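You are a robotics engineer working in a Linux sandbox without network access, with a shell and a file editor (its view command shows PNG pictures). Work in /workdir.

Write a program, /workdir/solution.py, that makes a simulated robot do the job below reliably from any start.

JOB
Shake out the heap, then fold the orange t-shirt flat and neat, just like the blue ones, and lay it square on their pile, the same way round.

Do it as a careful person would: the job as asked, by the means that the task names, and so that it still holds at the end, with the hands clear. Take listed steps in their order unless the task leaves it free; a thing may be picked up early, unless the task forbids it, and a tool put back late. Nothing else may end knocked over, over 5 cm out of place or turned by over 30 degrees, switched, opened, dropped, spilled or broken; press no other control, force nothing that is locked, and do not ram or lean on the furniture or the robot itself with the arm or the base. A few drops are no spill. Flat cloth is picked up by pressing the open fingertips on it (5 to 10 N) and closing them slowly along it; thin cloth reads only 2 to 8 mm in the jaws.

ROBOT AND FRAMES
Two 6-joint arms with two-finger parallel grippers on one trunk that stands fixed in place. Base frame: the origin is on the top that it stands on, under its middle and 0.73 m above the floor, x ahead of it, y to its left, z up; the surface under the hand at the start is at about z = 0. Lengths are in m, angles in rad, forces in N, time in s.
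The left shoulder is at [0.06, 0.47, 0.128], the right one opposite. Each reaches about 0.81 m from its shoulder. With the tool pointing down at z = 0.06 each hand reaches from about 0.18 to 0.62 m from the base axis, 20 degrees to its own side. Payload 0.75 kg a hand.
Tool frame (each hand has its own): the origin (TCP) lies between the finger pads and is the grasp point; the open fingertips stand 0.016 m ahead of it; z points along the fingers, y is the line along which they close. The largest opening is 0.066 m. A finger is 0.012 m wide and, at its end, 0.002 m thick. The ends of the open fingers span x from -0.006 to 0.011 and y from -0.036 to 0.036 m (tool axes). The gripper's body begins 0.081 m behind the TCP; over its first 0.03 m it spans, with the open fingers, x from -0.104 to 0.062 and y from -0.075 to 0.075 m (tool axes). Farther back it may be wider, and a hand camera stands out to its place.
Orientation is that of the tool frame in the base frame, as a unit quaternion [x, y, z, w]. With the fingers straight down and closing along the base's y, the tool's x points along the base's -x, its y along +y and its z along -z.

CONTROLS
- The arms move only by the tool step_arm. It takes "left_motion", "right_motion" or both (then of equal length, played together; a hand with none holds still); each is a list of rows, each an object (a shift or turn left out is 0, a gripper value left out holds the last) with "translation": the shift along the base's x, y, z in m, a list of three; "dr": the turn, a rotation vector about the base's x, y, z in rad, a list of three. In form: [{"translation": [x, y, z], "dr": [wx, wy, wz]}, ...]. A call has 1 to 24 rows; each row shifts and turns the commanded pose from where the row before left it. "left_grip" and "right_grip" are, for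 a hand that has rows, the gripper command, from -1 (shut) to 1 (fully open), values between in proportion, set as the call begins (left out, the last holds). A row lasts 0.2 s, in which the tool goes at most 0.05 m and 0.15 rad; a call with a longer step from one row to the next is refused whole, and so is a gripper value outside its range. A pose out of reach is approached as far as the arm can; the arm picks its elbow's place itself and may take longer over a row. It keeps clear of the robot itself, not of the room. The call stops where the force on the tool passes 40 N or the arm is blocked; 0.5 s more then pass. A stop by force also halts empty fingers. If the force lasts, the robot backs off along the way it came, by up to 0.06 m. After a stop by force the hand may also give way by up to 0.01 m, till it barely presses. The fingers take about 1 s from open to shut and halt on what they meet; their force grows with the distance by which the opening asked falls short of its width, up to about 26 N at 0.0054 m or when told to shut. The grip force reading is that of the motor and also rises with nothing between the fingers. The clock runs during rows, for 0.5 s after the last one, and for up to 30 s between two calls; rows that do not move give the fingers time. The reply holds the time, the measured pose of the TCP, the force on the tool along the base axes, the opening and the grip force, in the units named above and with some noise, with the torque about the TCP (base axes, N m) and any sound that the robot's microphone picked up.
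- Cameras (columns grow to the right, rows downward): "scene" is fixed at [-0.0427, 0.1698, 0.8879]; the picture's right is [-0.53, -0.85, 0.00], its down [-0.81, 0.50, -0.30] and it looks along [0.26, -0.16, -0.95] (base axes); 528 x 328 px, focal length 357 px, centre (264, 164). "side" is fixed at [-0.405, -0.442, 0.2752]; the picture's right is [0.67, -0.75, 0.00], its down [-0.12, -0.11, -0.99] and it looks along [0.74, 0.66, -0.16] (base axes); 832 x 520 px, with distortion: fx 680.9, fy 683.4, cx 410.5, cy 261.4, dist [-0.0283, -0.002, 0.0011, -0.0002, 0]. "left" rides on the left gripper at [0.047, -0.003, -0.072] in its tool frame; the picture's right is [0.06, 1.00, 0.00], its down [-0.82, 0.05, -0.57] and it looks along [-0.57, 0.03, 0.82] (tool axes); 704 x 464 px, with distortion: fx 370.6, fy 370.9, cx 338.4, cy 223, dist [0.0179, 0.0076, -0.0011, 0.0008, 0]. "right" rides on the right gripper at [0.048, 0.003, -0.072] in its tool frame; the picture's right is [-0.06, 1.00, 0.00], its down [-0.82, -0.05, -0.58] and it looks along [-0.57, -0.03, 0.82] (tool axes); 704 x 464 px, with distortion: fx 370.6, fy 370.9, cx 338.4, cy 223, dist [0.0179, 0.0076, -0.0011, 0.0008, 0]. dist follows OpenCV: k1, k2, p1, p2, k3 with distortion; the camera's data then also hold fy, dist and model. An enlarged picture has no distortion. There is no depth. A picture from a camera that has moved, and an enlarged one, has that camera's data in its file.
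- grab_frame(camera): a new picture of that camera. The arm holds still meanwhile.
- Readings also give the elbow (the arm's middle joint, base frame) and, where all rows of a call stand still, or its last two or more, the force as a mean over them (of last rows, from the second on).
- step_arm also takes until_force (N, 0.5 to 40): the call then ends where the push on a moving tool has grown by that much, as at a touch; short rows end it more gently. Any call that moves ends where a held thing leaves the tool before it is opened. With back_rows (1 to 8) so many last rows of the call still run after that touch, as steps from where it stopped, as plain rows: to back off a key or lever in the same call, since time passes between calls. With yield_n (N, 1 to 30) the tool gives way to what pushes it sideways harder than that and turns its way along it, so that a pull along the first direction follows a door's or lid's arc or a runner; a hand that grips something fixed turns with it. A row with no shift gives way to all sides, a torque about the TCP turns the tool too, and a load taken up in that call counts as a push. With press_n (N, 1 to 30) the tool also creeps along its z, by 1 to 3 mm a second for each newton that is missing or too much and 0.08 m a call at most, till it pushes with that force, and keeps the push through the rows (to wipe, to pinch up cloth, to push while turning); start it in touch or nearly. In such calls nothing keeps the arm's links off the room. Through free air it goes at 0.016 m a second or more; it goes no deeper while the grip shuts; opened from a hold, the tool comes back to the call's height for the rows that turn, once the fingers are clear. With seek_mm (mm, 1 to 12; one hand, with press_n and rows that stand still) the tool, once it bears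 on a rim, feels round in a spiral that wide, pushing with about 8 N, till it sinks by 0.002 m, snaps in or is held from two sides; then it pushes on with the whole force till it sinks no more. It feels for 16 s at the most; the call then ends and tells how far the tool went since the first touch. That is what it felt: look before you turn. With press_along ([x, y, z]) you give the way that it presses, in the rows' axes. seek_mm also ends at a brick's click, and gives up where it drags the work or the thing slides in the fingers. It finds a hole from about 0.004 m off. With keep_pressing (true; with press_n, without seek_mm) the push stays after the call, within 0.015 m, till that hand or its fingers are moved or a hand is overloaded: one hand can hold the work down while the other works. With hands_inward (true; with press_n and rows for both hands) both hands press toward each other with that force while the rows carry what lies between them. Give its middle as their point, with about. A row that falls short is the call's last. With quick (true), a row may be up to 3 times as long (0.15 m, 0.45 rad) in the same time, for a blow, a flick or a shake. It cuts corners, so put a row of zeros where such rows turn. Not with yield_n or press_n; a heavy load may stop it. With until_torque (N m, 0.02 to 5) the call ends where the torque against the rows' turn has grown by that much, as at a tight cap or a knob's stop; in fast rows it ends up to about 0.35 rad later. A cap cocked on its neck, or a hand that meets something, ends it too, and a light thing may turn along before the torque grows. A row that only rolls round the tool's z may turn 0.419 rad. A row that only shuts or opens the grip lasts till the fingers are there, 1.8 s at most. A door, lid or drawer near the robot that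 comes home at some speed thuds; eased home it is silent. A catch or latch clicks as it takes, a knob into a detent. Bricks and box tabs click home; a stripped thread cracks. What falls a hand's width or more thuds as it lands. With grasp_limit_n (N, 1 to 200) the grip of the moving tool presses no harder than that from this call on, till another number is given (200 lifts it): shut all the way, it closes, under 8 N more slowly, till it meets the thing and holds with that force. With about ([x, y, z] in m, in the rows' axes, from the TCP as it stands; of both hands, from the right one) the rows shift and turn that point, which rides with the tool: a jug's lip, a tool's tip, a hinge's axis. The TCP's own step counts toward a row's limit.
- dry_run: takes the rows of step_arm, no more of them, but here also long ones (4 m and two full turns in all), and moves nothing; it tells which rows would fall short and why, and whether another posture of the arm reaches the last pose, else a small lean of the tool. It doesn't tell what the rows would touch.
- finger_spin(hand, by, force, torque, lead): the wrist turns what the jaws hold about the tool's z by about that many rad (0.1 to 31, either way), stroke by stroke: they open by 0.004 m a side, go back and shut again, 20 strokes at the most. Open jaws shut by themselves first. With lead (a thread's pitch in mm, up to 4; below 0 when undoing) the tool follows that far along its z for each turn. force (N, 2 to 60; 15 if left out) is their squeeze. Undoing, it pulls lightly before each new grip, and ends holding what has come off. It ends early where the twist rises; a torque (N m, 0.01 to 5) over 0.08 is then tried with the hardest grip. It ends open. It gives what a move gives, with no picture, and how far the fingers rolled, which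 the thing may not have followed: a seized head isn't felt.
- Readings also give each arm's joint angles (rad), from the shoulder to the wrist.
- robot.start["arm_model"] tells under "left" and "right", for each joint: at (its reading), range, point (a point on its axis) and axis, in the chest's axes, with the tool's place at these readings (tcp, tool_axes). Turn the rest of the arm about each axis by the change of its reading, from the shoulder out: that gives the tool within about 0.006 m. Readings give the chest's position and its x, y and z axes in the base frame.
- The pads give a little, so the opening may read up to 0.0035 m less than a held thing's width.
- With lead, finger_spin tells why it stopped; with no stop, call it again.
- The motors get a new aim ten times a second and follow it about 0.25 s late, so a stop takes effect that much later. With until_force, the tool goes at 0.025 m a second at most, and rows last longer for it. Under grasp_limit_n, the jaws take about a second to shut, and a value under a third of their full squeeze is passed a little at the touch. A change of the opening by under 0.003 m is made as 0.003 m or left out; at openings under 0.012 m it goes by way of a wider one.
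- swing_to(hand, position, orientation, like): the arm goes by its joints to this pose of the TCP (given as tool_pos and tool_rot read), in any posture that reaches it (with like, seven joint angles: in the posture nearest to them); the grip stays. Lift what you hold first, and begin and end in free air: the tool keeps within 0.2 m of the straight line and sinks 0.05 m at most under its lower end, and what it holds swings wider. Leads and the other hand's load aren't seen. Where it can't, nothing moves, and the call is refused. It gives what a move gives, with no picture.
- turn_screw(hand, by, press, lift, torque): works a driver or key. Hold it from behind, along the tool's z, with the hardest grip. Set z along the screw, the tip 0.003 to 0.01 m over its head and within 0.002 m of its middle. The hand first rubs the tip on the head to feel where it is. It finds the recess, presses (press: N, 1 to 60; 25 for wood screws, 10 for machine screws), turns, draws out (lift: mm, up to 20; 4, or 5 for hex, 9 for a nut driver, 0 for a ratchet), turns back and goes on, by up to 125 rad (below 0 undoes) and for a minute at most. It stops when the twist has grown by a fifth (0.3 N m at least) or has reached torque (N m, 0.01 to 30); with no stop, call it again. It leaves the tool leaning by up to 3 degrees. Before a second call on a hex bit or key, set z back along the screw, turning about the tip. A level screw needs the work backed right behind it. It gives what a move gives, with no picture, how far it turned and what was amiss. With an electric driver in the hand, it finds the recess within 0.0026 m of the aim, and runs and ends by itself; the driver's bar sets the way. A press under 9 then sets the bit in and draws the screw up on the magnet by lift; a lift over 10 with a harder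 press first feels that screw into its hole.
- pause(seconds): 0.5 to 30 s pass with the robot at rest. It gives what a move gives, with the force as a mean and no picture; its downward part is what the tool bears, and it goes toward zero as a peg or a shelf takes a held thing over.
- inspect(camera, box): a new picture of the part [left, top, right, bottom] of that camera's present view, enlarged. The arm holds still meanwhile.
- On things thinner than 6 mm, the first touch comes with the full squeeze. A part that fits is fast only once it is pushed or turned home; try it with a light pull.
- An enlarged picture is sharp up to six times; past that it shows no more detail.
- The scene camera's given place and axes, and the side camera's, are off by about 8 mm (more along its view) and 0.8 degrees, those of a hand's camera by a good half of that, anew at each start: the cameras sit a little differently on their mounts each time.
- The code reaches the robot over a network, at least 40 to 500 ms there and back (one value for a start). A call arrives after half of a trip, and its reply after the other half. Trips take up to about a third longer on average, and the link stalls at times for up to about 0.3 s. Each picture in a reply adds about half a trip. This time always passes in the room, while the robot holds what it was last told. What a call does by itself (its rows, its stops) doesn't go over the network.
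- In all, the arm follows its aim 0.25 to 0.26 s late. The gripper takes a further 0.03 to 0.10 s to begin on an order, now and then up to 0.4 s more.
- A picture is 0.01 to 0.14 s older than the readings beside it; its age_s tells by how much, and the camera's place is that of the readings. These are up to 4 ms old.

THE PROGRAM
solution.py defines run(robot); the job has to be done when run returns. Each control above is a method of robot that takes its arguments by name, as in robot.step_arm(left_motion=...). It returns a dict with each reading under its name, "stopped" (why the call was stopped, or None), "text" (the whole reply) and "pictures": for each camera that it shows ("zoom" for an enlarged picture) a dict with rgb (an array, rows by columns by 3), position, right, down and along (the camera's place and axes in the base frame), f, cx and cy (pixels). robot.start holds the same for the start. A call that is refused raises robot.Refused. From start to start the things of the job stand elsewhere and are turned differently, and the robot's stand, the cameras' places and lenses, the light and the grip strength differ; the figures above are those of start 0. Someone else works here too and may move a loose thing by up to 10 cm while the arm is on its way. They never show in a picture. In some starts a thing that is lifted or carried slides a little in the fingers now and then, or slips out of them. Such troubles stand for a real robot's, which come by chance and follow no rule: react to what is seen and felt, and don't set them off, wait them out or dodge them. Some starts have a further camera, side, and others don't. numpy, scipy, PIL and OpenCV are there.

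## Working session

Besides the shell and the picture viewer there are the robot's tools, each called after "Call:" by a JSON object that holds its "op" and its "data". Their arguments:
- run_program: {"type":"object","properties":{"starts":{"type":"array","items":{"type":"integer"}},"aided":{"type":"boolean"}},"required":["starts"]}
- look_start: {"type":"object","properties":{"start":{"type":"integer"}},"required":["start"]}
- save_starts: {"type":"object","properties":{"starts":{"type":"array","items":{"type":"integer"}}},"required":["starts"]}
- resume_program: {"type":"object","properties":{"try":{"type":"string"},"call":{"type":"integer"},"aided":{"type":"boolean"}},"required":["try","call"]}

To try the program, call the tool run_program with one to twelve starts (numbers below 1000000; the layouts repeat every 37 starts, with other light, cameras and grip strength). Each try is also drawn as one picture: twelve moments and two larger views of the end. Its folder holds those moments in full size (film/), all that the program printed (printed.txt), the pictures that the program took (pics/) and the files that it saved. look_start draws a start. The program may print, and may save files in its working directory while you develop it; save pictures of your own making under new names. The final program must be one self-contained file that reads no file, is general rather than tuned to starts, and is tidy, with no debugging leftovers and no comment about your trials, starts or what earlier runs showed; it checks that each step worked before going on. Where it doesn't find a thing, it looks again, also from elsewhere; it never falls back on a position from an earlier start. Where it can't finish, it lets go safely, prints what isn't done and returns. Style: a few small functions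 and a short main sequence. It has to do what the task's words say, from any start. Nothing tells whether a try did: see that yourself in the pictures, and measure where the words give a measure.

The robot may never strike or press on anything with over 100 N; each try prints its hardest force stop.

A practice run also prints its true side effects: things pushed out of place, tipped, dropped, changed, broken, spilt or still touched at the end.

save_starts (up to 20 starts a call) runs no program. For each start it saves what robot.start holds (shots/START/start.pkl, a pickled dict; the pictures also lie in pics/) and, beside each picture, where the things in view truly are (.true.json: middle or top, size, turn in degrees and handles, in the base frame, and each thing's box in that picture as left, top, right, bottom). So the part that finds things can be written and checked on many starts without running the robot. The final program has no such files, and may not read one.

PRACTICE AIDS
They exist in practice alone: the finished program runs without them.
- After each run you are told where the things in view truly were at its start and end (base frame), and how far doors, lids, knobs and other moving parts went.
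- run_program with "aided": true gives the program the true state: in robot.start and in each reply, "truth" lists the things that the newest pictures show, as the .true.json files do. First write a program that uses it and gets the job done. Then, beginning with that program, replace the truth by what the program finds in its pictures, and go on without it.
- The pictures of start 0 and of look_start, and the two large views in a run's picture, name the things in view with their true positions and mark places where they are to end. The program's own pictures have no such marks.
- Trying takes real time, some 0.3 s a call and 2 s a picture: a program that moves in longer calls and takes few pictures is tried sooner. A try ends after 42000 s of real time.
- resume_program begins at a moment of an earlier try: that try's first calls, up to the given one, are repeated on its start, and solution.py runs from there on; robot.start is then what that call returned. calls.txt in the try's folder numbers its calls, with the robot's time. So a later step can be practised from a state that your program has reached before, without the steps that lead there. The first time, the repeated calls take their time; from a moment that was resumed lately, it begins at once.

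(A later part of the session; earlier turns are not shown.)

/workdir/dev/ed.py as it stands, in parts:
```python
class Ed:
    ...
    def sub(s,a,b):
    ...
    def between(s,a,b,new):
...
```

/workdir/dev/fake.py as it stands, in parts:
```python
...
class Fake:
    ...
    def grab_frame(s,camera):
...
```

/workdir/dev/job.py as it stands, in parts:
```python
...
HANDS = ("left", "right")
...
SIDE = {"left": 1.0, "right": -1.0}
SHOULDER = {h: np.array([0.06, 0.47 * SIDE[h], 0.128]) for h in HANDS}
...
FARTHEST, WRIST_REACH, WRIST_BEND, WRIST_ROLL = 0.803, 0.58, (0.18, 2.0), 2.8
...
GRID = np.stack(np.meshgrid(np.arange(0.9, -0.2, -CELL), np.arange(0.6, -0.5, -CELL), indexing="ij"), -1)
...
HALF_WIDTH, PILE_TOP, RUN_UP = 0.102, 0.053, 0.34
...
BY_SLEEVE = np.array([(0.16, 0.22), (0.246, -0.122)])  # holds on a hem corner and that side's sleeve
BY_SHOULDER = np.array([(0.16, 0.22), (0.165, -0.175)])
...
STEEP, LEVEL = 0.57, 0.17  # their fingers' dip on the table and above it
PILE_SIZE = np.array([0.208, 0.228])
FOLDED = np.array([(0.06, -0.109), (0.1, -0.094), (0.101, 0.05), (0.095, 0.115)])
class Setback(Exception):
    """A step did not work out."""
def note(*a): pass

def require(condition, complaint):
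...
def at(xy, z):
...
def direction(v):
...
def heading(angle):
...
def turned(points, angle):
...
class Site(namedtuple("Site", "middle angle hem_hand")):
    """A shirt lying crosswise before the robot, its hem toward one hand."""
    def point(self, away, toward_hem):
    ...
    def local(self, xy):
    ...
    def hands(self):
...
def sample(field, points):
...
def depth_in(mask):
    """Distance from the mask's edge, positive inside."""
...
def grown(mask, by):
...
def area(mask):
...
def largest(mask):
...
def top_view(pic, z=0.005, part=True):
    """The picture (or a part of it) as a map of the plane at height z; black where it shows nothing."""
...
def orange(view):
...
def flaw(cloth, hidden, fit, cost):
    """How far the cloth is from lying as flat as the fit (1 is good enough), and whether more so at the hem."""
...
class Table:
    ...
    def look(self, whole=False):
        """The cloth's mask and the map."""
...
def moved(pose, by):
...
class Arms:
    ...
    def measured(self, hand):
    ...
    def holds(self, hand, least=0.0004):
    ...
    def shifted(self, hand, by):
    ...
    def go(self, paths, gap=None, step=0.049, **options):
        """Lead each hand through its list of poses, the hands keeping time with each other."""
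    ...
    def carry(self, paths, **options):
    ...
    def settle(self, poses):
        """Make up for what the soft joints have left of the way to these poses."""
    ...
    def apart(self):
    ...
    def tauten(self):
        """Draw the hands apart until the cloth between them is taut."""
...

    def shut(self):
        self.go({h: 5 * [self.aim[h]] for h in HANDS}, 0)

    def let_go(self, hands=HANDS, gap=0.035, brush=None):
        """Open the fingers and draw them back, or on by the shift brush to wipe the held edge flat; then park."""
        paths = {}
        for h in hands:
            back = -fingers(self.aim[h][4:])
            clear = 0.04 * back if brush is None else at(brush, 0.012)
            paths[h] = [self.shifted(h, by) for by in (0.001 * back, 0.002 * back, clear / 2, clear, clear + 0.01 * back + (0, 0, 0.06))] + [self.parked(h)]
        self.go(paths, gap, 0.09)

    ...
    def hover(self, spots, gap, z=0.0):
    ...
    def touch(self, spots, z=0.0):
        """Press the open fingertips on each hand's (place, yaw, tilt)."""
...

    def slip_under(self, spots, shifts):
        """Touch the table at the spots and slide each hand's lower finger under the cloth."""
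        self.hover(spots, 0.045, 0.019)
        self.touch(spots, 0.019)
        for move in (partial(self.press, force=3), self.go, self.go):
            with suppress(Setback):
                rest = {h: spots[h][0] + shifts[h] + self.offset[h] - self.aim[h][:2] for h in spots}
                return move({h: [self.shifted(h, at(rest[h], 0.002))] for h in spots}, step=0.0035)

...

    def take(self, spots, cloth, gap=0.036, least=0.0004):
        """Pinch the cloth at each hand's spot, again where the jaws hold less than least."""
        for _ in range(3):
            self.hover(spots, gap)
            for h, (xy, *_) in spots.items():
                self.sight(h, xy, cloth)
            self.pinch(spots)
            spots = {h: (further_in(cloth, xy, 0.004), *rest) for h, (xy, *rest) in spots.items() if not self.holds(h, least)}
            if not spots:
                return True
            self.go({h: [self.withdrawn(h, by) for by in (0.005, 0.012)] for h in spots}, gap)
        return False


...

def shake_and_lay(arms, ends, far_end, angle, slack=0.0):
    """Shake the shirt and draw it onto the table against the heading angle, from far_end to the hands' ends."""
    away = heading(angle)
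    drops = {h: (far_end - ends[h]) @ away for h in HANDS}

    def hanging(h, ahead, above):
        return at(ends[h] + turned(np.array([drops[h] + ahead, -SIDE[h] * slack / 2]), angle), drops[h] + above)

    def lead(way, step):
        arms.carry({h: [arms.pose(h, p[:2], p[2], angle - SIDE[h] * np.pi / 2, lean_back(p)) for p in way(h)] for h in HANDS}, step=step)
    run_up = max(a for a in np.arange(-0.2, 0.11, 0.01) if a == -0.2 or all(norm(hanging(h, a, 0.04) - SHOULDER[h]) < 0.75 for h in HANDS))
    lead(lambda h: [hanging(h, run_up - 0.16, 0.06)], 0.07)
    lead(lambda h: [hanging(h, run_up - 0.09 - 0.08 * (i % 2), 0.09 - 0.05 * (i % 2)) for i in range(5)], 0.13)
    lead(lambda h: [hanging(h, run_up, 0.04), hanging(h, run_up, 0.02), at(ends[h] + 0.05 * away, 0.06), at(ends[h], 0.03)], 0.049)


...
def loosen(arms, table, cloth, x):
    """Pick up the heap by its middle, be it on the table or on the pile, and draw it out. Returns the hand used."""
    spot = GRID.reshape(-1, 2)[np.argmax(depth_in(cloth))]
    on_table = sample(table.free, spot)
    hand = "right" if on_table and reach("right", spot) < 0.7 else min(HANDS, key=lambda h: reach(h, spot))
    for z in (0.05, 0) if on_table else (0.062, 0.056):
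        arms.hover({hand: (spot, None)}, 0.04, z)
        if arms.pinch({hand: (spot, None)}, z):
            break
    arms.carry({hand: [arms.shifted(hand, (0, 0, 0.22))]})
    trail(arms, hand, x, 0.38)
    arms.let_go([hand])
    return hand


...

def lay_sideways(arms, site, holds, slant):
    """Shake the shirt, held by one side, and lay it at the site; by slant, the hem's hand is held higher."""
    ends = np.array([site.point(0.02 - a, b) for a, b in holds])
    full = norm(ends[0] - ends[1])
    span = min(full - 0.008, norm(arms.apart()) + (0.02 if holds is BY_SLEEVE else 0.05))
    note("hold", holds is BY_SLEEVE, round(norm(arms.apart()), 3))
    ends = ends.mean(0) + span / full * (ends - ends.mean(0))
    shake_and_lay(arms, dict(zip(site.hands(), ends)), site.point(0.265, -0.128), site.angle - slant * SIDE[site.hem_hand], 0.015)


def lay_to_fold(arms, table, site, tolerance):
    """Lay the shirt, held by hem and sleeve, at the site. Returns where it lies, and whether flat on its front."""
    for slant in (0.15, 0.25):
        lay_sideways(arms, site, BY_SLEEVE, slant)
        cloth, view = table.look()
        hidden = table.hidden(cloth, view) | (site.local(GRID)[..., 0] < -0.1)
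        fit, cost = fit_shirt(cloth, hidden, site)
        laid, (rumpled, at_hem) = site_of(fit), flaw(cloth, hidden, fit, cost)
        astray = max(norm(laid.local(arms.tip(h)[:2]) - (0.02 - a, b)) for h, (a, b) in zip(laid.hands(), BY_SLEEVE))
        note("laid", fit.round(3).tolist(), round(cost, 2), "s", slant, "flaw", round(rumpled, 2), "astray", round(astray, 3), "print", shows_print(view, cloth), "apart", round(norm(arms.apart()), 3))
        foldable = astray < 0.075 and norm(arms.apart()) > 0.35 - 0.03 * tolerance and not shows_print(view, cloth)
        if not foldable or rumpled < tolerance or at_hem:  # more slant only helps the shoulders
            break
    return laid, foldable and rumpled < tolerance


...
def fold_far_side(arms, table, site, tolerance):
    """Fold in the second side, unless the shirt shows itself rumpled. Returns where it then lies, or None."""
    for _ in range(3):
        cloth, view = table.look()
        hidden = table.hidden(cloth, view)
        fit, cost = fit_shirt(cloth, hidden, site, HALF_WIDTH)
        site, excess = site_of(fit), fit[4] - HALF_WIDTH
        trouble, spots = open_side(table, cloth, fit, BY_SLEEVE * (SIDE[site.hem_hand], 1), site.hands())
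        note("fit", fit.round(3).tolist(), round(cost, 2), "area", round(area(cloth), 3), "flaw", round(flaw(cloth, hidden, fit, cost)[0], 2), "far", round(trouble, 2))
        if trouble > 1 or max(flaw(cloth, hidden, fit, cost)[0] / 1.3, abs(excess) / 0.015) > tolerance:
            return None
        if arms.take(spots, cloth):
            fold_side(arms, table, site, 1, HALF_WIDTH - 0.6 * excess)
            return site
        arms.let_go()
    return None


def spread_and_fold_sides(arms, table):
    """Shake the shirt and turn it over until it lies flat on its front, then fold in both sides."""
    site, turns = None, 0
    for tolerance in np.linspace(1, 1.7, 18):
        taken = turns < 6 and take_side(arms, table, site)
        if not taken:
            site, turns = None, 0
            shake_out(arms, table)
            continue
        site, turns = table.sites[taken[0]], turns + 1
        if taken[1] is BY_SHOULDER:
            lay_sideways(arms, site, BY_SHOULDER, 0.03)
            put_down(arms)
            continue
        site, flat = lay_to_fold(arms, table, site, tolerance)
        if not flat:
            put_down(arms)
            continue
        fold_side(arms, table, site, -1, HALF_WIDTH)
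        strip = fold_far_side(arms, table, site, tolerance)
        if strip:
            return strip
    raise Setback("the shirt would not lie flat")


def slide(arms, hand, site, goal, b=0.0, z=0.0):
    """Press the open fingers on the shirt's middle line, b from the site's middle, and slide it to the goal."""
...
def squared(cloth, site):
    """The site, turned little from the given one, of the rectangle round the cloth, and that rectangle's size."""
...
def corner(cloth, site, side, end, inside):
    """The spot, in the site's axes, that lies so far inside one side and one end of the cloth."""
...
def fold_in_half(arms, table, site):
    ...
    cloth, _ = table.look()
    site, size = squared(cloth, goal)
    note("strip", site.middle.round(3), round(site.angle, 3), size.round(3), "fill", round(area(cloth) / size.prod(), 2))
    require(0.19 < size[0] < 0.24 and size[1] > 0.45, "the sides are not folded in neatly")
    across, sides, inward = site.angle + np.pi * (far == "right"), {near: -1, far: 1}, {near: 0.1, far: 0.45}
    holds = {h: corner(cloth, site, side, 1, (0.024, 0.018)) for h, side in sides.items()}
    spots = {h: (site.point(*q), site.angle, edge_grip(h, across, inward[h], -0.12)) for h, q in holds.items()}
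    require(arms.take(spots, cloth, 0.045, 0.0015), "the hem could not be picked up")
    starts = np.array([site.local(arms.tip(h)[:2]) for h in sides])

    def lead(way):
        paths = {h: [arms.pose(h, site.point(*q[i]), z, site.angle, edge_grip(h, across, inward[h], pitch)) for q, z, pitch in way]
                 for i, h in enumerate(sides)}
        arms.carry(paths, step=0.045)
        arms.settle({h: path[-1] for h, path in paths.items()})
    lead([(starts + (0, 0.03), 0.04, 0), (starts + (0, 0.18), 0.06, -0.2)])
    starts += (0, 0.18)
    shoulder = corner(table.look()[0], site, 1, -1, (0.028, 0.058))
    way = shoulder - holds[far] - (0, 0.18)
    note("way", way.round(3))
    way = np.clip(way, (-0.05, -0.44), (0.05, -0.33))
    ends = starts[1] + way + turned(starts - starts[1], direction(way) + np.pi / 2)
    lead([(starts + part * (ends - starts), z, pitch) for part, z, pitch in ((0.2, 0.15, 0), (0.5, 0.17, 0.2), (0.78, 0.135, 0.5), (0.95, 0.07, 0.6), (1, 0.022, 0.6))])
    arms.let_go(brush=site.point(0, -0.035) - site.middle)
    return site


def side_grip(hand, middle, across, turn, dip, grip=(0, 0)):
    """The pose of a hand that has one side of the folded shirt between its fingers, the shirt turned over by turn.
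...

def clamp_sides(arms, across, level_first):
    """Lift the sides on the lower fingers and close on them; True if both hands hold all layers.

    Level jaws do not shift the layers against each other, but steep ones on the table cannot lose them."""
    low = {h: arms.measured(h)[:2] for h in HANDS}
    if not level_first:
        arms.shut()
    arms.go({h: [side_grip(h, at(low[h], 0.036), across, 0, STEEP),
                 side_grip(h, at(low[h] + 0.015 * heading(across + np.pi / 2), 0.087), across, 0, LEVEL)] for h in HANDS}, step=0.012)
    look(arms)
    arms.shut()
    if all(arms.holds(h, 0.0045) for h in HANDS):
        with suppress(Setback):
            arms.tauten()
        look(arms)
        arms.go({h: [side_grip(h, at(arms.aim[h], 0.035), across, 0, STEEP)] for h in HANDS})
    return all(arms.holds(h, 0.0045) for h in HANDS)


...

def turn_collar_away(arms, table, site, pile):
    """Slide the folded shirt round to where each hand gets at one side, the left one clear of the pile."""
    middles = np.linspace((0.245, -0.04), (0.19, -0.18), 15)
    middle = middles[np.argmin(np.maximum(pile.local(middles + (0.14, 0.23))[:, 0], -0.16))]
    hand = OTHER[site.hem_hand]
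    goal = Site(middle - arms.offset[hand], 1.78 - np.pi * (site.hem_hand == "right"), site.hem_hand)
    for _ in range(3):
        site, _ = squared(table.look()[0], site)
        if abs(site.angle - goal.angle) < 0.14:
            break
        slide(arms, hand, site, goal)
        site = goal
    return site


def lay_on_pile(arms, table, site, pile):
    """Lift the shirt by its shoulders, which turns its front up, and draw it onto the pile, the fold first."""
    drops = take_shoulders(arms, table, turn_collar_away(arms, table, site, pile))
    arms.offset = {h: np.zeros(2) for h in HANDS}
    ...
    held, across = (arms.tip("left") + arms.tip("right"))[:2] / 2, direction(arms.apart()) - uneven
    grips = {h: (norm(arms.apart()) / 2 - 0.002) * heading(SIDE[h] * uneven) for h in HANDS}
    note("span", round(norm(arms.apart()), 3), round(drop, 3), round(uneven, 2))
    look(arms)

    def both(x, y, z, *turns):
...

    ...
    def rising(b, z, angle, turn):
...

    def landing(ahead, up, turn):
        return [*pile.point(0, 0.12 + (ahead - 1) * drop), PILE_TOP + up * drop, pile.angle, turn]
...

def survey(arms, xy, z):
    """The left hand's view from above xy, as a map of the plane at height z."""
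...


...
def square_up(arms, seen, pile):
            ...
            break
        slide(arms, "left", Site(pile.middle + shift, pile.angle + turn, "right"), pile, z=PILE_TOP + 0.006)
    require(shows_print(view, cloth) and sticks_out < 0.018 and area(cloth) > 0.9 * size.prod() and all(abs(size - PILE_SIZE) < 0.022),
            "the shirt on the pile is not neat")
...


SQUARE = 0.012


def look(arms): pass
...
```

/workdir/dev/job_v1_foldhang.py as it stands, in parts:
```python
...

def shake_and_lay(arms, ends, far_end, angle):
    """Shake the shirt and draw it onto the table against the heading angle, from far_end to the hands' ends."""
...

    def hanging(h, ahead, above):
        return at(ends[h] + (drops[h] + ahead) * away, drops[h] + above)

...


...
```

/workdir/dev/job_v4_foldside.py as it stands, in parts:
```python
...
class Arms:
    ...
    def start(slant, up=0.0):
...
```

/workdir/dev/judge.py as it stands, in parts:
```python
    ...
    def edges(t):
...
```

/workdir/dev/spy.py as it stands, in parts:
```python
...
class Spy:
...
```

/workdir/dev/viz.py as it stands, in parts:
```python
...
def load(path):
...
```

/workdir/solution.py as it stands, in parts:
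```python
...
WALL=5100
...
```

View /workdir/pics/m0.png

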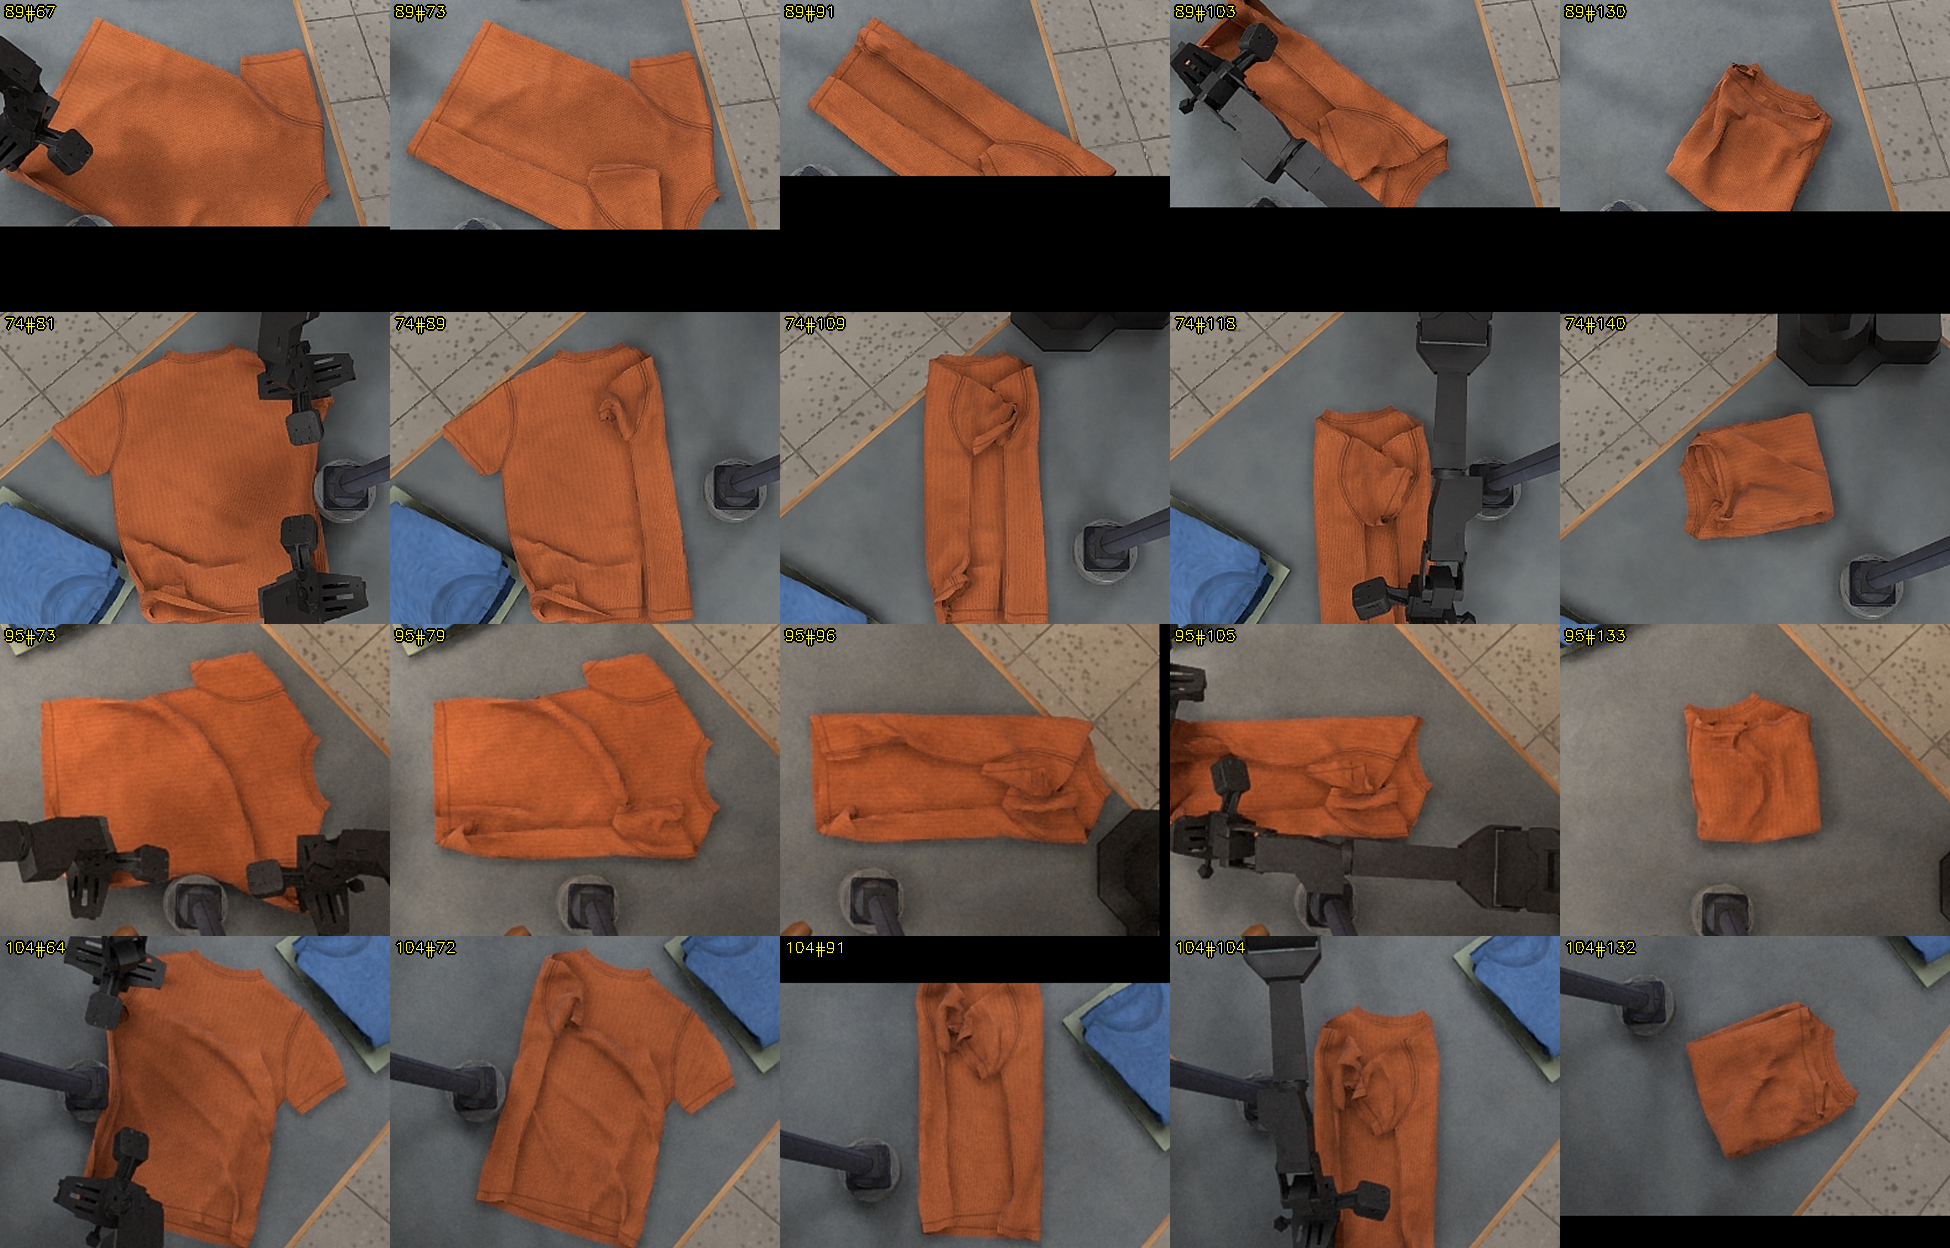

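```bash
cd /workdir; cat dev/ed.py; cat dev/fake.py; cat dev/landcheck.py
```

```text
class Ed:
    def __init__(s,p='/workdir/dev/job.py'): s.p=p; s.s=open(p).read()
    def sub(s,a,b):
        assert a in s.s,a
        s.s=s.s.replace(a,b)
    def between(s,a,b,new):
        i=s.s.index(a); j=s.s.index(b,i+1) if b else len(s.s); s.s=s.s[:i]+new+s.s[j:]
    def __enter__(s): return s
    def __exit__(s,t,*a):
        if t is None: open(s.p,'w').write(s.s)
"""Kinematic stand-in with a scripted cloth, only to catch coding errors before a slow run."""
import glob, pickle, json, sys, os, numpy as np, cv2, time
sys.path.insert(0,'/workdir/dev')
from scipy.spatial.transform import Rotation as R
import job, viz
from job import *
def ik(h,p,r):
    w=np.array(p)-r.apply([0,0,0.2])-SHOULDER[h]; b=np.arctan2(w[1],w[0]); d=norm(w)
    f=np.arctan2(np.hypot(*w[:2]),w[2])+np.arccos(min(1,d/0.606)); z=(R.from_euler('ZY',[b,f]).inv()*r).apply([0,0,1])
    return d,np.arccos(z[2]),np.arctan2(z[1],z[0]),np.hypot(*w[:2])
class Fake:
    front=False
    class Refused(Exception): pass
    def __init__(s,n):
        s.start=pickle.load(open(f'/workdir/shots/{n}/start.pkl','rb')); s.s=dict(s.start); s.s['text']=''; s.warn=[]; s.trace={h:[] for h in HANDS}
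        k=sorted(glob.glob(f'/workdir/keep/*_start{n}/002_scene.png')); v=top_view(viz.load(k[0]) if k else s.start['pictures']['scene']); s.cloth=largest(orange(v)&(GRID[...,0]>-0.03))
        s.bg=cv2.inpaint(v,grown(s.cloth,0.03).astype('u1'),5,cv2.INPAINT_NS); s.bg[~grown(v.any(2),-0.004)]=110; s.v=v
    def step_arm(s,**k):
        assert s.s['time_s']<400
        s.s=dict(s.s); m=3 if k.get('quick') else 1; ns=set()
        for h in HANDS:
            rows=k.get(h+'_motion')
            if rows is None: assert h+'_grip' not in k; continue
            assert 1<=len(rows)<=24; ns.add(len(rows)); json.dumps(k)
            for r in rows:
                d,w=np.array(r.get('translation',[0,0,0])),np.array(r.get('dr',[0,0,0.]))
                assert norm(d)<=0.05*m and norm(w)<=0.15*m,(d,w)
                p=s.s[h+'_tool_pos']=(s.s[h+'_tool_pos']+d).round(5).tolist(); rot=R.from_rotvec(w)*R.from_quat(s.s[h+'_tool_rot']); s.s[h+'_tool_rot']=rot.as_quat().tolist()
                dd,pitch,roll,rad=ik(h,p,rot); s.trace[h].append(p); s.roll(h,p,rot)
                if not(0.15<dd<0.602 and pitch<2.15 and (abs(roll)<2.2 and pitch>0.15 or abs(np.sin(roll))*pitch<0.03) and rad>0.04): s.warn.append((s.s['time_s'],h[0],np.round([dd,pitch,roll,rad],2).tolist(),np.round(p,2).tolist()))
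            if h+'_grip' in k:
                assert -1<=k[h+'_grip']<=1; s.s[h+'_finger_gap']=max(0.005,(k[h+'_grip']+1)*0.033); s.s[h+'_gripper_force']=26 if k[h+'_grip']==-1 else 0
        assert len(ns)==1; s.s['time_s']=round(s.s['time_s']+0.75+0.2*ns.pop(),1); return s.s
    def roll(s,h,p,r):
        w=np.array(p)-r.apply([0,0,0.2])-SHOULDER[h]; b=np.arctan2(w[1],w[0])
        f=np.arctan2(np.hypot(*w[:2]),w[2])+np.arccos(min(1,norm(w)/0.606)); a,pitch,c=(R.from_euler('ZY',[b,f]).inv()*r).as_euler('ZYZ')
        if pitch<0.1 or abs(a)>2.5: c+=a
        q=np.unwrap([s.s[h+'_joint angles'][6],-SIDE[h]*c])[1]; s.s[h+'_joint angles']=[-SIDE[h]*b,0,0,0,0,0,q]
        if abs(q)>2.97: s.warn.append((s.s['time_s'],h[0],'ROLL',round(q,2)))
    def grab_frame(s,camera):
        p=dict(s.start['pictures'][camera])
        if camera in HANDS:
            r=R.from_quat(s.s[camera+'_tool_rot'])*R.from_quat(s.start[camera+'_tool_rot']).inv()
            p['position']=s.s[camera+'_tool_pos']+r.apply(p['position']-s.start[camera+'_tool_pos'])
            for a in('right','down','along'): p[a]=r.apply(p[a])
        H,W=p['rgb'].shape[:2]; u,v=np.meshgrid(np.arange(W)+.5,np.arange(H)+.5)
        d=((u-p['cx'])/p['f'])[...,None]*p['right']+((v-p['cy'])/p['f'])[...,None]*p['down']+p['along']
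        P=(p['position']+d*((0.005-p['position'][2])/np.minimum(d[...,2:],-1e-3)))[...,:2]-((0.012,-0.008) if camera in HANDS else 0)
        t=s.bg.copy(); t[s.cloth]=(200,100,50); t[(norm(GRID-(0.2,0),axis=2)<0.03)&s.front]=(210,190,60); c=((GRID[0,0]-P)/CELL).astype('f4')
        p['rgb']=cv2.remap(t,c[...,1],c[...,0],cv2.INTER_LINEAR,borderMode=cv2.BORDER_REPLICATE); return {'pictures':{camera:p}}
def F(arms): return arms.robot.__dict__.get("r",arms.robot)
def after(name,fn):
    f=getattr(job,name)
    def w(*a,**k): r=f(*a,**k); fn(*a,**k); return r
    setattr(job,name,w)
def flat(site,rho): 
    th=site.angle+(0 if site.hem_hand=='left' else np.pi); return fit_depth(np.array([*site.middle,th,np.pi if site.hem_hand=='left' else 0,rho]),GRID)>0
def trailed(arms,h,middle,length): F(arms).cloth=norm((GRID-(middle,-0.08))/(0.07,0.43*length),axis=2)<1
def laid(arms,ends,far,angle,k=0):
    fr=sys._getframe(2)
    if fr.f_code.co_name in("lay_sideways","lay2"): F(arms).cloth=flat(fr.f_locals['site'],0.3); F(arms).front=not F(arms).front; return
    H,S=np.array([0.158,0.218]),np.array([-0.25,-0.12]); hh=HANDS[F(arms).variant]; a,b=arms.tip(hh)[:2],arms.tip(OTHER[hh])[:2]
    if hh=='right': H,S=H*(-1,1),S*(-1,1)
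    th=direction(b-a)-direction(S-H); n=heading(direction(S-H)+np.pi/2); n*=np.sign(n[1])
    F(arms).cloth=fit_depth(np.array([*(a-turned(H,th)),th,direction(n),n@H]),GRID)>0; F(arms).D=F(arms).cloth
def folded(arms,table,site,sign,w=0): F(arms).cloth=flat(site,0.1)&((GRID-site.middle)@heading(site.angle)<(0.1 if sign>0 else 1)); F(arms).site=site
def slid(arms,hand,site,goal,b=0,z=0):
    q=goal.local(GRID); F(arms).cloth=(abs(q[...,0])<0.1)&(abs(q[...,1])<(0.235 if b else 0.122))
after('slide',slid); after('trail',trailed); after('shake_and_lay',laid); after('fold_side',folded)
job.square_up=lambda a,s,p:(survey(a,s.middle,0.07),a.go({'left':[a.parked('left')]},step=0.1),job.slide(a,'left',p._replace(angle=p.angle+0.1),p,z=0.06))
if __name__=='__main__':
    ims=[];L=[]
    for i,n in enumerate(sys.argv[1:]):
        log=[]; job.note=lambda *a:(log.append(' '.join(map(str,a))),open('/tmp/fake.log','w').write('\n'.join(log)))
        f=Fake(int(n.rstrip('lr'))); f.site=Site(np.zeros(2),0,'left'); f.variant=int(n[-1]=='r'); t=time.time(); job.run(f)
        print(n,'t',f.s['time_s'],'cpu',round(time.time()-t),[l for l in log if l.startswith(('SETBACK','site '+HANDS[f.variant]))],len(f.warn),list({w[0]:w for w in f.warn}.values())[:4])
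        open('/tmp/fake.log','w').write('\n'.join(log))
        o=f.v[:,:,::-1].copy()
        for m,c in((f.D,(255,0,255)),(flat(f.site,0.3),(0,255,0))): o[m&~ndimage.binary_erosion(m,iterations=2)]=c
        for h,c in zip(HANDS,((255,255,0),(0,255,255))): cv2.polylines(o,[cells(np.array(f.trace[h])[:,:2])[:,::-1].copy()],False,c,1)
        ims.append(o[110:500]);L.append(n)
    viz.sheet(ims,4,'/workdir/pics/m0.png',size=(385,273),labels=L)
"""Joint margins along the scoop and landing, for the true piles."""
import sys,json; sys.path.insert(0,'/workdir/dev')
from fake import *
from kin import joints
P=json.load(open('/workdir/dev/piles.json')); np.set_printoptions(precision=2)
sb=job.steps_between; go=job.Arms.go
for n in sys.argv[1:]:
    f=Fake(int(n)); arms=Arms(f); arms.go({h:[arms.parked(h)] for h in HANDS}); table=Table(arms); arms.offset={h:np.array([0.012,-0.008]) for h in HANDS}
    x,y,a=P[n]; pile=Site(np.array([x,y]),a,'right'); site=Site(np.array([0.22,-0.05]),0.,'left'); slid(arms,0,0,site); T={h:[] for h in HANDS}
    def go2(s,paths,*a,**k):
        for h,p in paths.items():
            for u,v in zip([s.aim[h]]+list(p[:-1]),p): T[h]+=list(np.linspace(u,v,6)[1:])
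        go(s,paths,*a,**k)
    job.Arms.go=go2; log=[]; job.note=lambda *a:log.append(a); lay_on_pile(arms,table,site,pile); job.Arms.go=go
    print(n,[l[1] for l in log if l[0]=='packet'],end=' ')
    for h in HANDS: J=joints(h,T[h]); print(h[0],'span %.3f j2 %.2f fr %.1f pitch %.1f..%.1f roll %.2f |'%(J[:,0].max(),J[:,1].max(),abs(J[:,2]).max(),J[:,3].min(),J[:,3].max(),abs(J[:,4]).max()),end=' ')
    print()
```

```bash
cd /workdir; cat > /tmp/s.py <<'E'
import sys,json; sys.path.insert(0,'/workdir/dev')
from job import *
P=json.load(open('/workdir/dev/piles.json'))
for n in range(37):
    x,y,a=P[str(n)]; pile=Site(np.array([x,y]),a,'right'); arm=at(pile.point(-0.07,-0.058),0.09)-SHOULDER['right']; s=norm(arm)-FARTHEST
    print(n,(round(x,2),round(y,2),round(np.degrees(a))),'short %.1f'%(100*s),(100*pile.local(pile.middle-arm[:2]/norm(arm)*max(s,0))).round(1) if s>0 else '',end=' | ')
E
python3 /tmp/s.py
```

```text
0 (0.49, 0.16, 62) short -11.4  | 1 (0.48, 0.17, 47) short -9.4  | 2 (0.55, 0.26, 28) short 4.7 [-3.9  2.6] | 3 (0.56, 0.26, 45) short 2.1 [-2.   0.6] | 4 (0.51, 0.18, 52) short -7.9  | 5 (0.56, 0.25, 34) short 3.5 [-3.1  1.6] | 6 (0.56, 0.23, 43) short 0.1 [-0.1  0. ] | 7 (0.55, 0.25, 49) short 1.3 [-1.3  0.3] | 8 (0.56, 0.24, 46) short 0.8 [-0.8  0.2] | 9 (0.42, 0.11, 56) short -18.1  | 10 (0.57, 0.25, 22) short 5.5 [-4.3  3.4] | 11 (0.56, 0.24, 38) short 2.1 [-2.   0.8] | 12 (0.5, 0.17, 37) short -6.9  | 13 (0.56, 0.26, 49) short 2.0 [-2.   0.4] | 14 (0.56, 0.24, 43) short 1.4 [-1.4  0.4] | 15 (0.56, 0.24, 56) short 0.0 [-0.  0.] | 16 (0.55, 0.24, 53) short -0.6  | 17 (0.5, 0.17, 53) short -8.7  | 18 (0.55, 0.25, 47) short 1.6 [-1.5  0.4] | 19 (0.51, 0.18, 60) short -8.9  | 20 (0.57, 0.24, 35) short 2.8 [-2.5  1.2] | 21 (0.56, 0.25, 30) short 4.1 [-3.6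  2.1] | 22 (0.55, 0.25, 44) short 1.1 [-1.1  0.3] | 23 (0.57, 0.24, 54) short 0.4 [-0.4  0. ] | 24 (0.49, 0.19, 40) short -6.2  | 25 (0.5, 0.18, 48) short -7.5  | 26 (0.55, 0.23, 60) short -1.6  | 27 (0.55, 0.23, 47) short 0.0 [-0.  0.] | 28 (0.56, 0.24, 42) short 1.6 [-1.5  0.5] | 29 (0.57, 0.23, 43) short 1.1 [-1.1  0.3] | 30 (0.5, 0.17, 33) short -6.0  | 31 (0.42, 0.11, 41) short -16.4  | 32 (0.56, 0.24, 40) short 1.9 [-1.8  0.7] | 33 (0.56, 0.25, 52) short 1.1 [-1.1  0.2] | 34 (0.57, 0.24, 39) short 2.9 [-2.7  1. ] | 35 (0.57, 0.24, 50) short 1.1 [-1.1  0.2] | 36 (0.57, 0.25, 47) short 2.1 [-2.1  0.5] | 
```

```bash
cd /workdir; cat > /tmp/e.py <<'E'
from ed import Ed
with Ed() as e:
    # spreading
    e.sub("def shake_and_lay(arms, ends, far_end, angle, slack=0.0):","def shake_and_lay(arms, ends, far_end, angle):")
    e.sub("return at(ends[h] + turned(np.array([drops[h] + ahead, -SIDE[h] * slack / 2]), angle), drops[h] + above)","return at(ends[h] + (drops[h] + ahead) * away, drops[h] + above)")
    e.between("def lay_sideways(","    for slant in",'''def lay_sideways(arms, site, holds, pinched, slant):
    """Shake the shirt, its held side drawn taut from the length pinched, and lay it at the site.

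    By slant, the hem's hand is held higher, so that the shoulders do not roll in."""
    ends = np.array([site.point(0.02 - a, b) for a, b in holds])
    full = norm(ends[0] - ends[1])
    note("hold", holds is BY_SLEEVE, round(pinched, 3))
    ends = ends.mean(0) + np.clip(full, pinched + 0.01, pinched + 0.028) / full * (ends - ends.mean(0))
    shake_and_lay(arms, dict(zip(site.hands(), ends)), site.point(0.265, -0.128), site.angle - slant * SIDE[site.hem_hand])


def lay_to_fold(arms, table, site, tolerance):
    """Lay the shirt, held by hem and sleeve, at the site. Returns where it lies, and whether flat on its front."""
    pinched = norm(arms.apart())
''')
    e.sub("for slant in (0.15, 0.25):\n        lay_sideways(arms, site, BY_SLEEVE, slant)","for slant in (0.17, 0.25):\n        lay_sideways(arms, site, BY_SLEEVE, pinched, slant)")
    e.sub("lay_sideways(arms, site, BY_SHOULDER, 0.03)","lay_sideways(arms, site, BY_SHOULDER, norm(arms.apart()), 0.03)")
    e.sub("foldable = astray < 0.075 and norm(arms.apart()) > 0.35 - 0.03 * tolerance and","foldable = astray < 0.075 and pinched > 0.33 - 0.02 * tolerance and")
    e.sub("np.linspace(1, 1.7, 18)","np.linspace(0.6, 1.5, 22)")
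    e.sub("max(flaw(cloth, hidden, fit, cost)[0] / 1.3, abs(excess) / 0.015) > tolerance","max(flaw(cloth, hidden, fit, cost)[0], abs(excess) / 0.012) > tolerance + 0.35")
    e.sub("HALF_WIDTH - 0.6 * excess","HALF_WIDTH - 0.4 * excess")
    # hem narrower than the shoulders
    e.sub('''    starts = np.array([site.local(arms.tip(h)[:2]) for h in sides])
''','''    starts = np.array([site.local(arms.tip(h)[:2]) for h in sides])
    wider = sum(side * (holds[h] - corner(cloth, site, side, -1, (0.032, 0.058)))[0] for h, side in sides.items())
''')
    e.sub("site, 1, -1, (0.028, 0.058))","site, 1, -1, (0.032, 0.058))")
    e.sub('note("way", way.round(3))','note("way", way.round(3), round(wider, 3))')
    e.sub('''direction(way) + np.pi / 2)
''','''direction(way) + np.pi / 2)
    ends[0, 0] += np.clip(wider, 0.008, 0.03)  # a slack hem lets the front come taut when the sides are gripped
''')
    # scoop
    e.between("    def slip_under(","    def take(self",'''    def creep(self, goals):
        """Slide the fingertips along the table to these places."""
        for move in (partial(self.press, force=3), self.go, self.go):
            with suppress(Setback):
                return move({h: [self.shifted(h, at(xy + self.offset[h] - self.aim[h][:2], 0.002))] for h, xy in goals.items()}, step=0.0035)

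    def slip_out(self, hands, z, gap):
        """Open the hands at the height z and draw their lower fingers out from under the cloth; then park."""
        self.go({h: 2 * [self.shifted(h, (0, 0, z - self.aim[h][2]))] for h in hands})
        way = (0, 0.001), (0, 0.002), (0, 0.003), (0.06, 0.025)
        self.go({h: [self.shifted(h, at(-by * heading(direction(self.aim[h][4:])), up)) for by, up in way] for h in hands}, gap, 0.02)
        self.let_go(hands, gap)

''')
    e.between("def clamp_sides(","def turn_collar_away(",'''def spot_fingers(arms, cloth):
    """Correct the hands' offsets by where the tips of their upper fingers show against the cloth."""
    view = top_view(arms.robot.grab_frame(camera="scene")["pictures"]["scene"], 0.04)
    notches = grown(grown(largest(orange(view) & grown(cloth, 0.03)), 0.03), -0.034) & ~orange(view)
    for h in HANDS:
        ahead = heading(direction(arms.aim[h][4:]))
        tip = arms.tip(h)[:2] + 0.01 * ahead
        finger = GRID[notches & (norm(GRID - tip, axis=2) < 0.035)]
        if len(finger) > 15 and sample(depth_in(view.any(2)), tip) > 0.035:
            arms.offset[h] = arms.offset[h] + tip - finger[np.argsort(finger @ ahead)[-10:]].mean(0)
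            note("finger", h, len(finger), (tip - finger[np.argsort(finger @ ahead)[-10:]].mean(0)).round(3), arms.offset[h].round(3))


def scoop(arms, cloth, edges, across, depths):
    """Slide each hand's lower finger under an edge of the folded shirt, and close on it."""
    inward, spots = {h: -SIDE[h] * heading(across) for h in HANDS}, {}
    for h in HANDS:
        _, _, _, yaw, *tilt = side_grip(h, at(edges[h], 0.02), across, 0, STEEP)
        spots[h] = edges[h] - 0.012 * inward[h], yaw, tilt
    arms.hover(spots, 0.045, 0.019)
    arms.touch(spots, 0.019)
    arms.creep({h: edges[h] + 0.032 * inward[h] for h in HANDS})
    spot_fingers(arms, cloth)
    arms.creep({h: edges[h] + depths[h] * inward[h] for h in HANDS})
    look(arms)
    arms.go({h: 5 * [arms.aim[h]] for h in HANDS}, 0)


def take_shoulders(arms, table, site):
    """Grip all layers at both sides of the folded shirt, just short of its hem. Returns each hand's distance from the fold."""
    depths = {"left": 0.046, "right": 0.05}
    for _ in range(3):
        cloth, _ = table.look()
        site, size = squared(cloth, site)
        note("packet", site.middle.round(3), round(site.angle, 3), size.round(3), "fill", round(area(cloth) / size.prod(), 2))
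        require(all(abs(size - (0.215, 0.255)) < 0.025), "the shirt is not folded to the size of the others")
        across, b = site.angle % np.pi, np.clip(2 * size[1] - 0.445, 0.065, 0.09) - size[1] / 2
        row = GRID[cloth & (abs(site.local(GRID)[..., 1] - b) < 0.01)]
        scoop(arms, cloth, {h: site.point(site.local(row[np.argmax(SIDE[h] * row @ heading(across))])[0], b) for h in HANDS}, across, depths)
        if all(arms.holds(h, ALL_LAYERS) for h in HANDS):
            drops = {h: size[1] / 2 - 0.015 - site.local(arms.tip(h)[:2])[1] for h in HANDS}
            way = (0, 0.036, STEEP), (0.015, 0.087, LEVEL)
            arms.carry({h: [side_grip(h, at(arms.measured(h)[:2] + by * heading(across + np.pi / 2), z), across, 0, dip) for by, z, dip in way]
                        for h in HANDS}, step=0.012)
            with suppress(Setback):
                arms.tauten()
            return drops
        depths = {h: depth + 0.012 * (not arms.holds(h, ALL_LAYERS)) for h, depth in depths.items()}
        arms.slip_out(HANDS, 0.035, 0.036)
    raise Setback("the folded shirt could not be picked up")


''')
    e.between("    def shut(self)","    def let_go(","")
    e.sub('PILE_SIZE = np','ALL_LAYERS = 0.0045  # of the folded shirt, in the jaws, at the least\nPILE_SIZE = np')
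    e.between("    grips = {h: (norm","    def lead(way):\n        paths = dict(zip",'''    grips = {h: (norm(arms.apart()) / 2 - 0.004) * heading(SIDE[h] * uneven) for h in HANDS}
    note("span", round(norm(arms.apart()), 3), round(drop, 3), round(uneven, 2))
    look(arms)

    def shortfall(x, y, z, *turns):
        arm = side_grip("right", (x, y, z), *turns, LEVEL, grips["right"])[:3] - SHOULDER["right"]
        return at(arm, 0) * max(0, 1 - FARTHEST / norm(arm))

    def both(*way):
        return [side_grip(h, way[:3] - shortfall(*way), *way[3:], LEVEL, grips[h]) for h in HANDS]

''')
    e.between("    def landing(ahead","def survey(",'''    def landing(ahead, up, turn, swing=0.0):
        return [*pile.point(0, 0.12 + (ahead - 1) * drop), PILE_TOP + up * drop, pile.angle + 0.03 + swing, turn]
    end = landing(0, 0.22, np.pi)
    short = norm(shortfall(*end))  # the left hand makes up for it alone, which swings the shirt back
    swing = 2.5 * short * (short > 0.015)
    note("short", round(short, 3))
    lead([rising(0.01, 0.13, across, 0.6), rising(0.03, 0.2, min(across, 1.7), 1.25), rising(0, 0.1 + drop, 1.45, 1.7)])
    look(arms)
    arms.settle(lead(np.linspace(rising(0, 0.1 + drop, 1.45, 1.7), landing(1.1, 1.2, 1.9), 5)[1:]))
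    arms.settle(lead([landing(1.08, 0.95, 2), landing(0.6, 0.7, 2.4, swing / 2), landing(0.2, 0.45, 2.9, swing), landing(0, 0.22, np.pi, swing)]))
    look(arms)
    if swing:
        arms.slip_out(["right"], PILE_TOP + 0.058, RELEASE)
        pose = side_grip("left", end[:3], *end[3:], LEVEL, grips["left"])
        arms.carry({"left": [moved(pose, (0, 0, 0.01))]}, step=0.01)
        arms.settle({"left": pose})
        look(arms)
    arms.slip_out(["left"] if swing else HANDS, PILE_TOP + 0.058, RELEASE)


''')
    e.sub('''        slide(arms, "left", Site(pile.middle + shift, pile.angle + turn, "right"), pile, z=PILE_TOP + 0.006)
''','''        beyond = shift * (0.4 + 0.016 / max(norm(shift), 0.008))  # the arm and the layers both give
        slide(arms, "left", Site(pile.middle + shift, pile.angle + turn, "right"), Site(pile.middle - beyond, pile.angle - turn, "right"), z=PILE_TOP + 0.006)
''')
    e.sub("SQUARE = 0.012\n","SQUARE = 0.012\nRELEASE = 0.026\n")
    e.sub('''    on_table = sample(table.free, spot)
''','''    on_table = sample(table.free, spot)
    if not on_table:
        camera = arms.robot.start["pictures"]["scene"]["position"]
        spot = spot + (camera[:2] - spot) * (PILE_TOP + 0.02) / camera[2]
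''')
E
PYTHONPATH=dev python3 /tmp/e.py; python3 - <<'E'
import pickle
s=pickle.load(open('/workdir/shots/0/start.pkl','rb')); print(type(s['pictures']['scene']['position']))
E
timeout 200 python3 -u dev/fake.py 22l 0r 10l; tail -12 /tmp/fake.log; timeout 100 python3 dev/landcheck.py 0 9 10
```

```text
<class 'numpy.ndarray'>
Done: the orange shirt lies folded on the pile.
22l t 224.7 cpu 5 ['site left [ 0.212  0.023 -0.   ] 0.0', 'site left [ 0.206 -0.004  0.191] 0.8'] 0 []
Done: the orange shirt lies folded on the pile.
0r t 217.7 cpu 5 ['site right [ 0.206 -0.006 -0.342] 12.2'] 0 []
Setback: the blue pile was not found
Setback: the blue pile was not found
Setback: the blue pile was not found
fit [0.123, -0.132, -0.011, 3.152, 0.023] 0.36 area 0.09 flaw 0.73 False
side 1 left True False 0.78
side 1 left False False 0.41
sight left [0.286 0.086] [ 0.012 -0.008] 0.0
sight right [ 0.26  -0.282] [ 0.024 -0.02 ] 0.032
hold False 0.369
turn right [0.011 0.015 0.001]
fit [0.203, -0.003, 0.158, 3.142, 1.0] 0.02 area 0.177 flaw 0.07 True
side 1.0 left True True 0.08
side 1.0 left False True 0.03
sight left [0.326 0.24 ] [ 0.012 -0.008] 0.002
sight right [ 0.468 -0.09 ] [ 0.01  -0.008] 0.0160 [array([ 0.18, -0.16])] l span 0.580 j2 0.74 fr 1.8 pitch 0.7..1.5 roll 2.85 | r span 0.558 j2 0.74 fr 1.9 pitch 0.3..1.5 roll 3.02 | 
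9 [array([ 0.18, -0.17])] l span 0.580 j2 0.74 fr 1.8 pitch 0.7..1.5 roll 2.89 | r span 0.495 j2 0.51 fr 1.9 pitch 0.2..1.5 roll 2.35 | 
10 [array([ 0.23, -0.03])] l span 0.581 j2 1.09 fr 1.7 pitch 0.8..1.8 roll 2.63 | r span 0.597 j2 1.17 fr 1.8 pitch 0.2..1.5 roll 2.16 | Traceback (most recent call last):
  File "/workdir/dev/fake.py", line 75, in <module>
    f=Fake(int(n.rstrip('lr'))); f.site=Site(np.zeros(2),0,'left'); f.variant=int(n[-1]=='r'); t=time.time(); job.run(f)
                                                                                                              ~~~~~~~^^^
  File "/workdir/dev/job.py", line 1108, in run
    site = fold_in_half(arms, table, spread_and_fold_sides(arms, table))
                                     ~~~~~~~~~~~~~~~~~~~~~^^^^^^^^^^^^^
  File "/workdir/dev/job.py", line 791, in spread_and_fold_sides
    taken = turns < 6 and take_side(arms, table, site)
                          ~~~~~~~~~^^^^^^^^^^^^^^^^^^^
  File "/workdir/dev/job.py", line 701, in take_side
    if arms.take(spots, cloth):
       ~~~~~~~~~^^^^^^^^^^^^^^
  File "/workdir/dev/job.py", line 574, in take
    self.pinch(spots)
    ~~~~~~~~~~^^^^^^^
  File "/workdir/dev/job.py", line 551, in pinch
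    self.press({h: [self.withdrawn(h, 0.0004 * i) for i in range(1, 6)] for h in spots}, 0)
    ~~~~~~~~~~^^^^^^^^^^^^^^^^^^^^^^^^^^^^^^^^^^^^^^^^^^^^^^^^^^^^^^^^^^^^^^^^^^^^^^^^^^^^^
  File "/workdir/dev/job.py", line 536, in press
    self.go(paths, gap, step, press_n=force, press_along=[0, 0, -1])
    ~~~~~~~^^^^^^^^^^^^^^^^^^^^^^^^^^^^^^^^^^^^^^^^^^^^^^^^^^^^^^^^^
  File "/workdir/dev/job.py", line 467, in go
    self.call({h: rows[h][i:i + 24] for h in paths}, {h: poses[h][:i + 25][-1] for h in paths}, gap, **options)
    ~~~~~~~~~^^^^^^^^^^^^^^^^^^^^^^^^^^^^^^^^^^^^^^^^^^^^^^^^^^^^^^^^^^^^^^^^^^^^^^^^^^^^^^^^^^^^^^^^^^^^^^^^^^
  File "/workdir/dev/job.py", line 443, in call
    self.now = self.robot.step_arm(**{h + "_motion": r for h, r in rows.items()}, **grips, **options)
               ~~~~~~~~~~~~~~~~~~~^^^^^^^^^^^^^^^^^^^^^^^^^^^^^^^^^^^^^^^^^^^^^^^^^^^^^^^^^^^^^^^^^^^
  File "/workdir/dev/fake.py", line 19, in step_arm
    assert s.s['time_s']<400
           ^^^^^^^^^^^^^^^^^
AssertionError
```

```bash
cd /workdir; cat > dev/hook.py <<'E'


# ---- development wrapper
import traceback
_run=run
def run(robot):
    global note,look,take_side,square_up,RELEASE,SQUARE
    robot=Spy(robot,limit=WALL); note=robot.note
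    look=lambda a:[robot.grab_frame(camera=c) for c in("side","scene") if c in robot.start["pictures"]]
    ts,sq=take_side,square_up; SQUARE=0.014
    RELEASE=(0.02,0.03)[int(robot.start['left_tool_pos'][0]*1e4)%2]; note('RELEASE',RELEASE)
    def take_side(*a):
        if time.time()-robot.t0>WALL-2000: raise TimeoutError
        return ts(*a)
    def square_up(*a):
        global RELEASE
        try: sq(*a); note('ACCEPTED')
        except Setback as e:
            if time.time()-robot.t0>WALL-3300: note('REJECTED',e); raise TimeoutError
            raise
        finally: RELEASE=round(0.05-RELEASE,3)
        require(time.time()-robot.t0>WALL-3300,'trying the redo')
    try: _run(robot); look(None)
    except Exception: note('EXC',traceback.format_exc()[-400:])
E
dev/build 7800; cp dev/job.py dev/job_v17_045.py; python3 -c "import solution"
```

```text
(no output)
```

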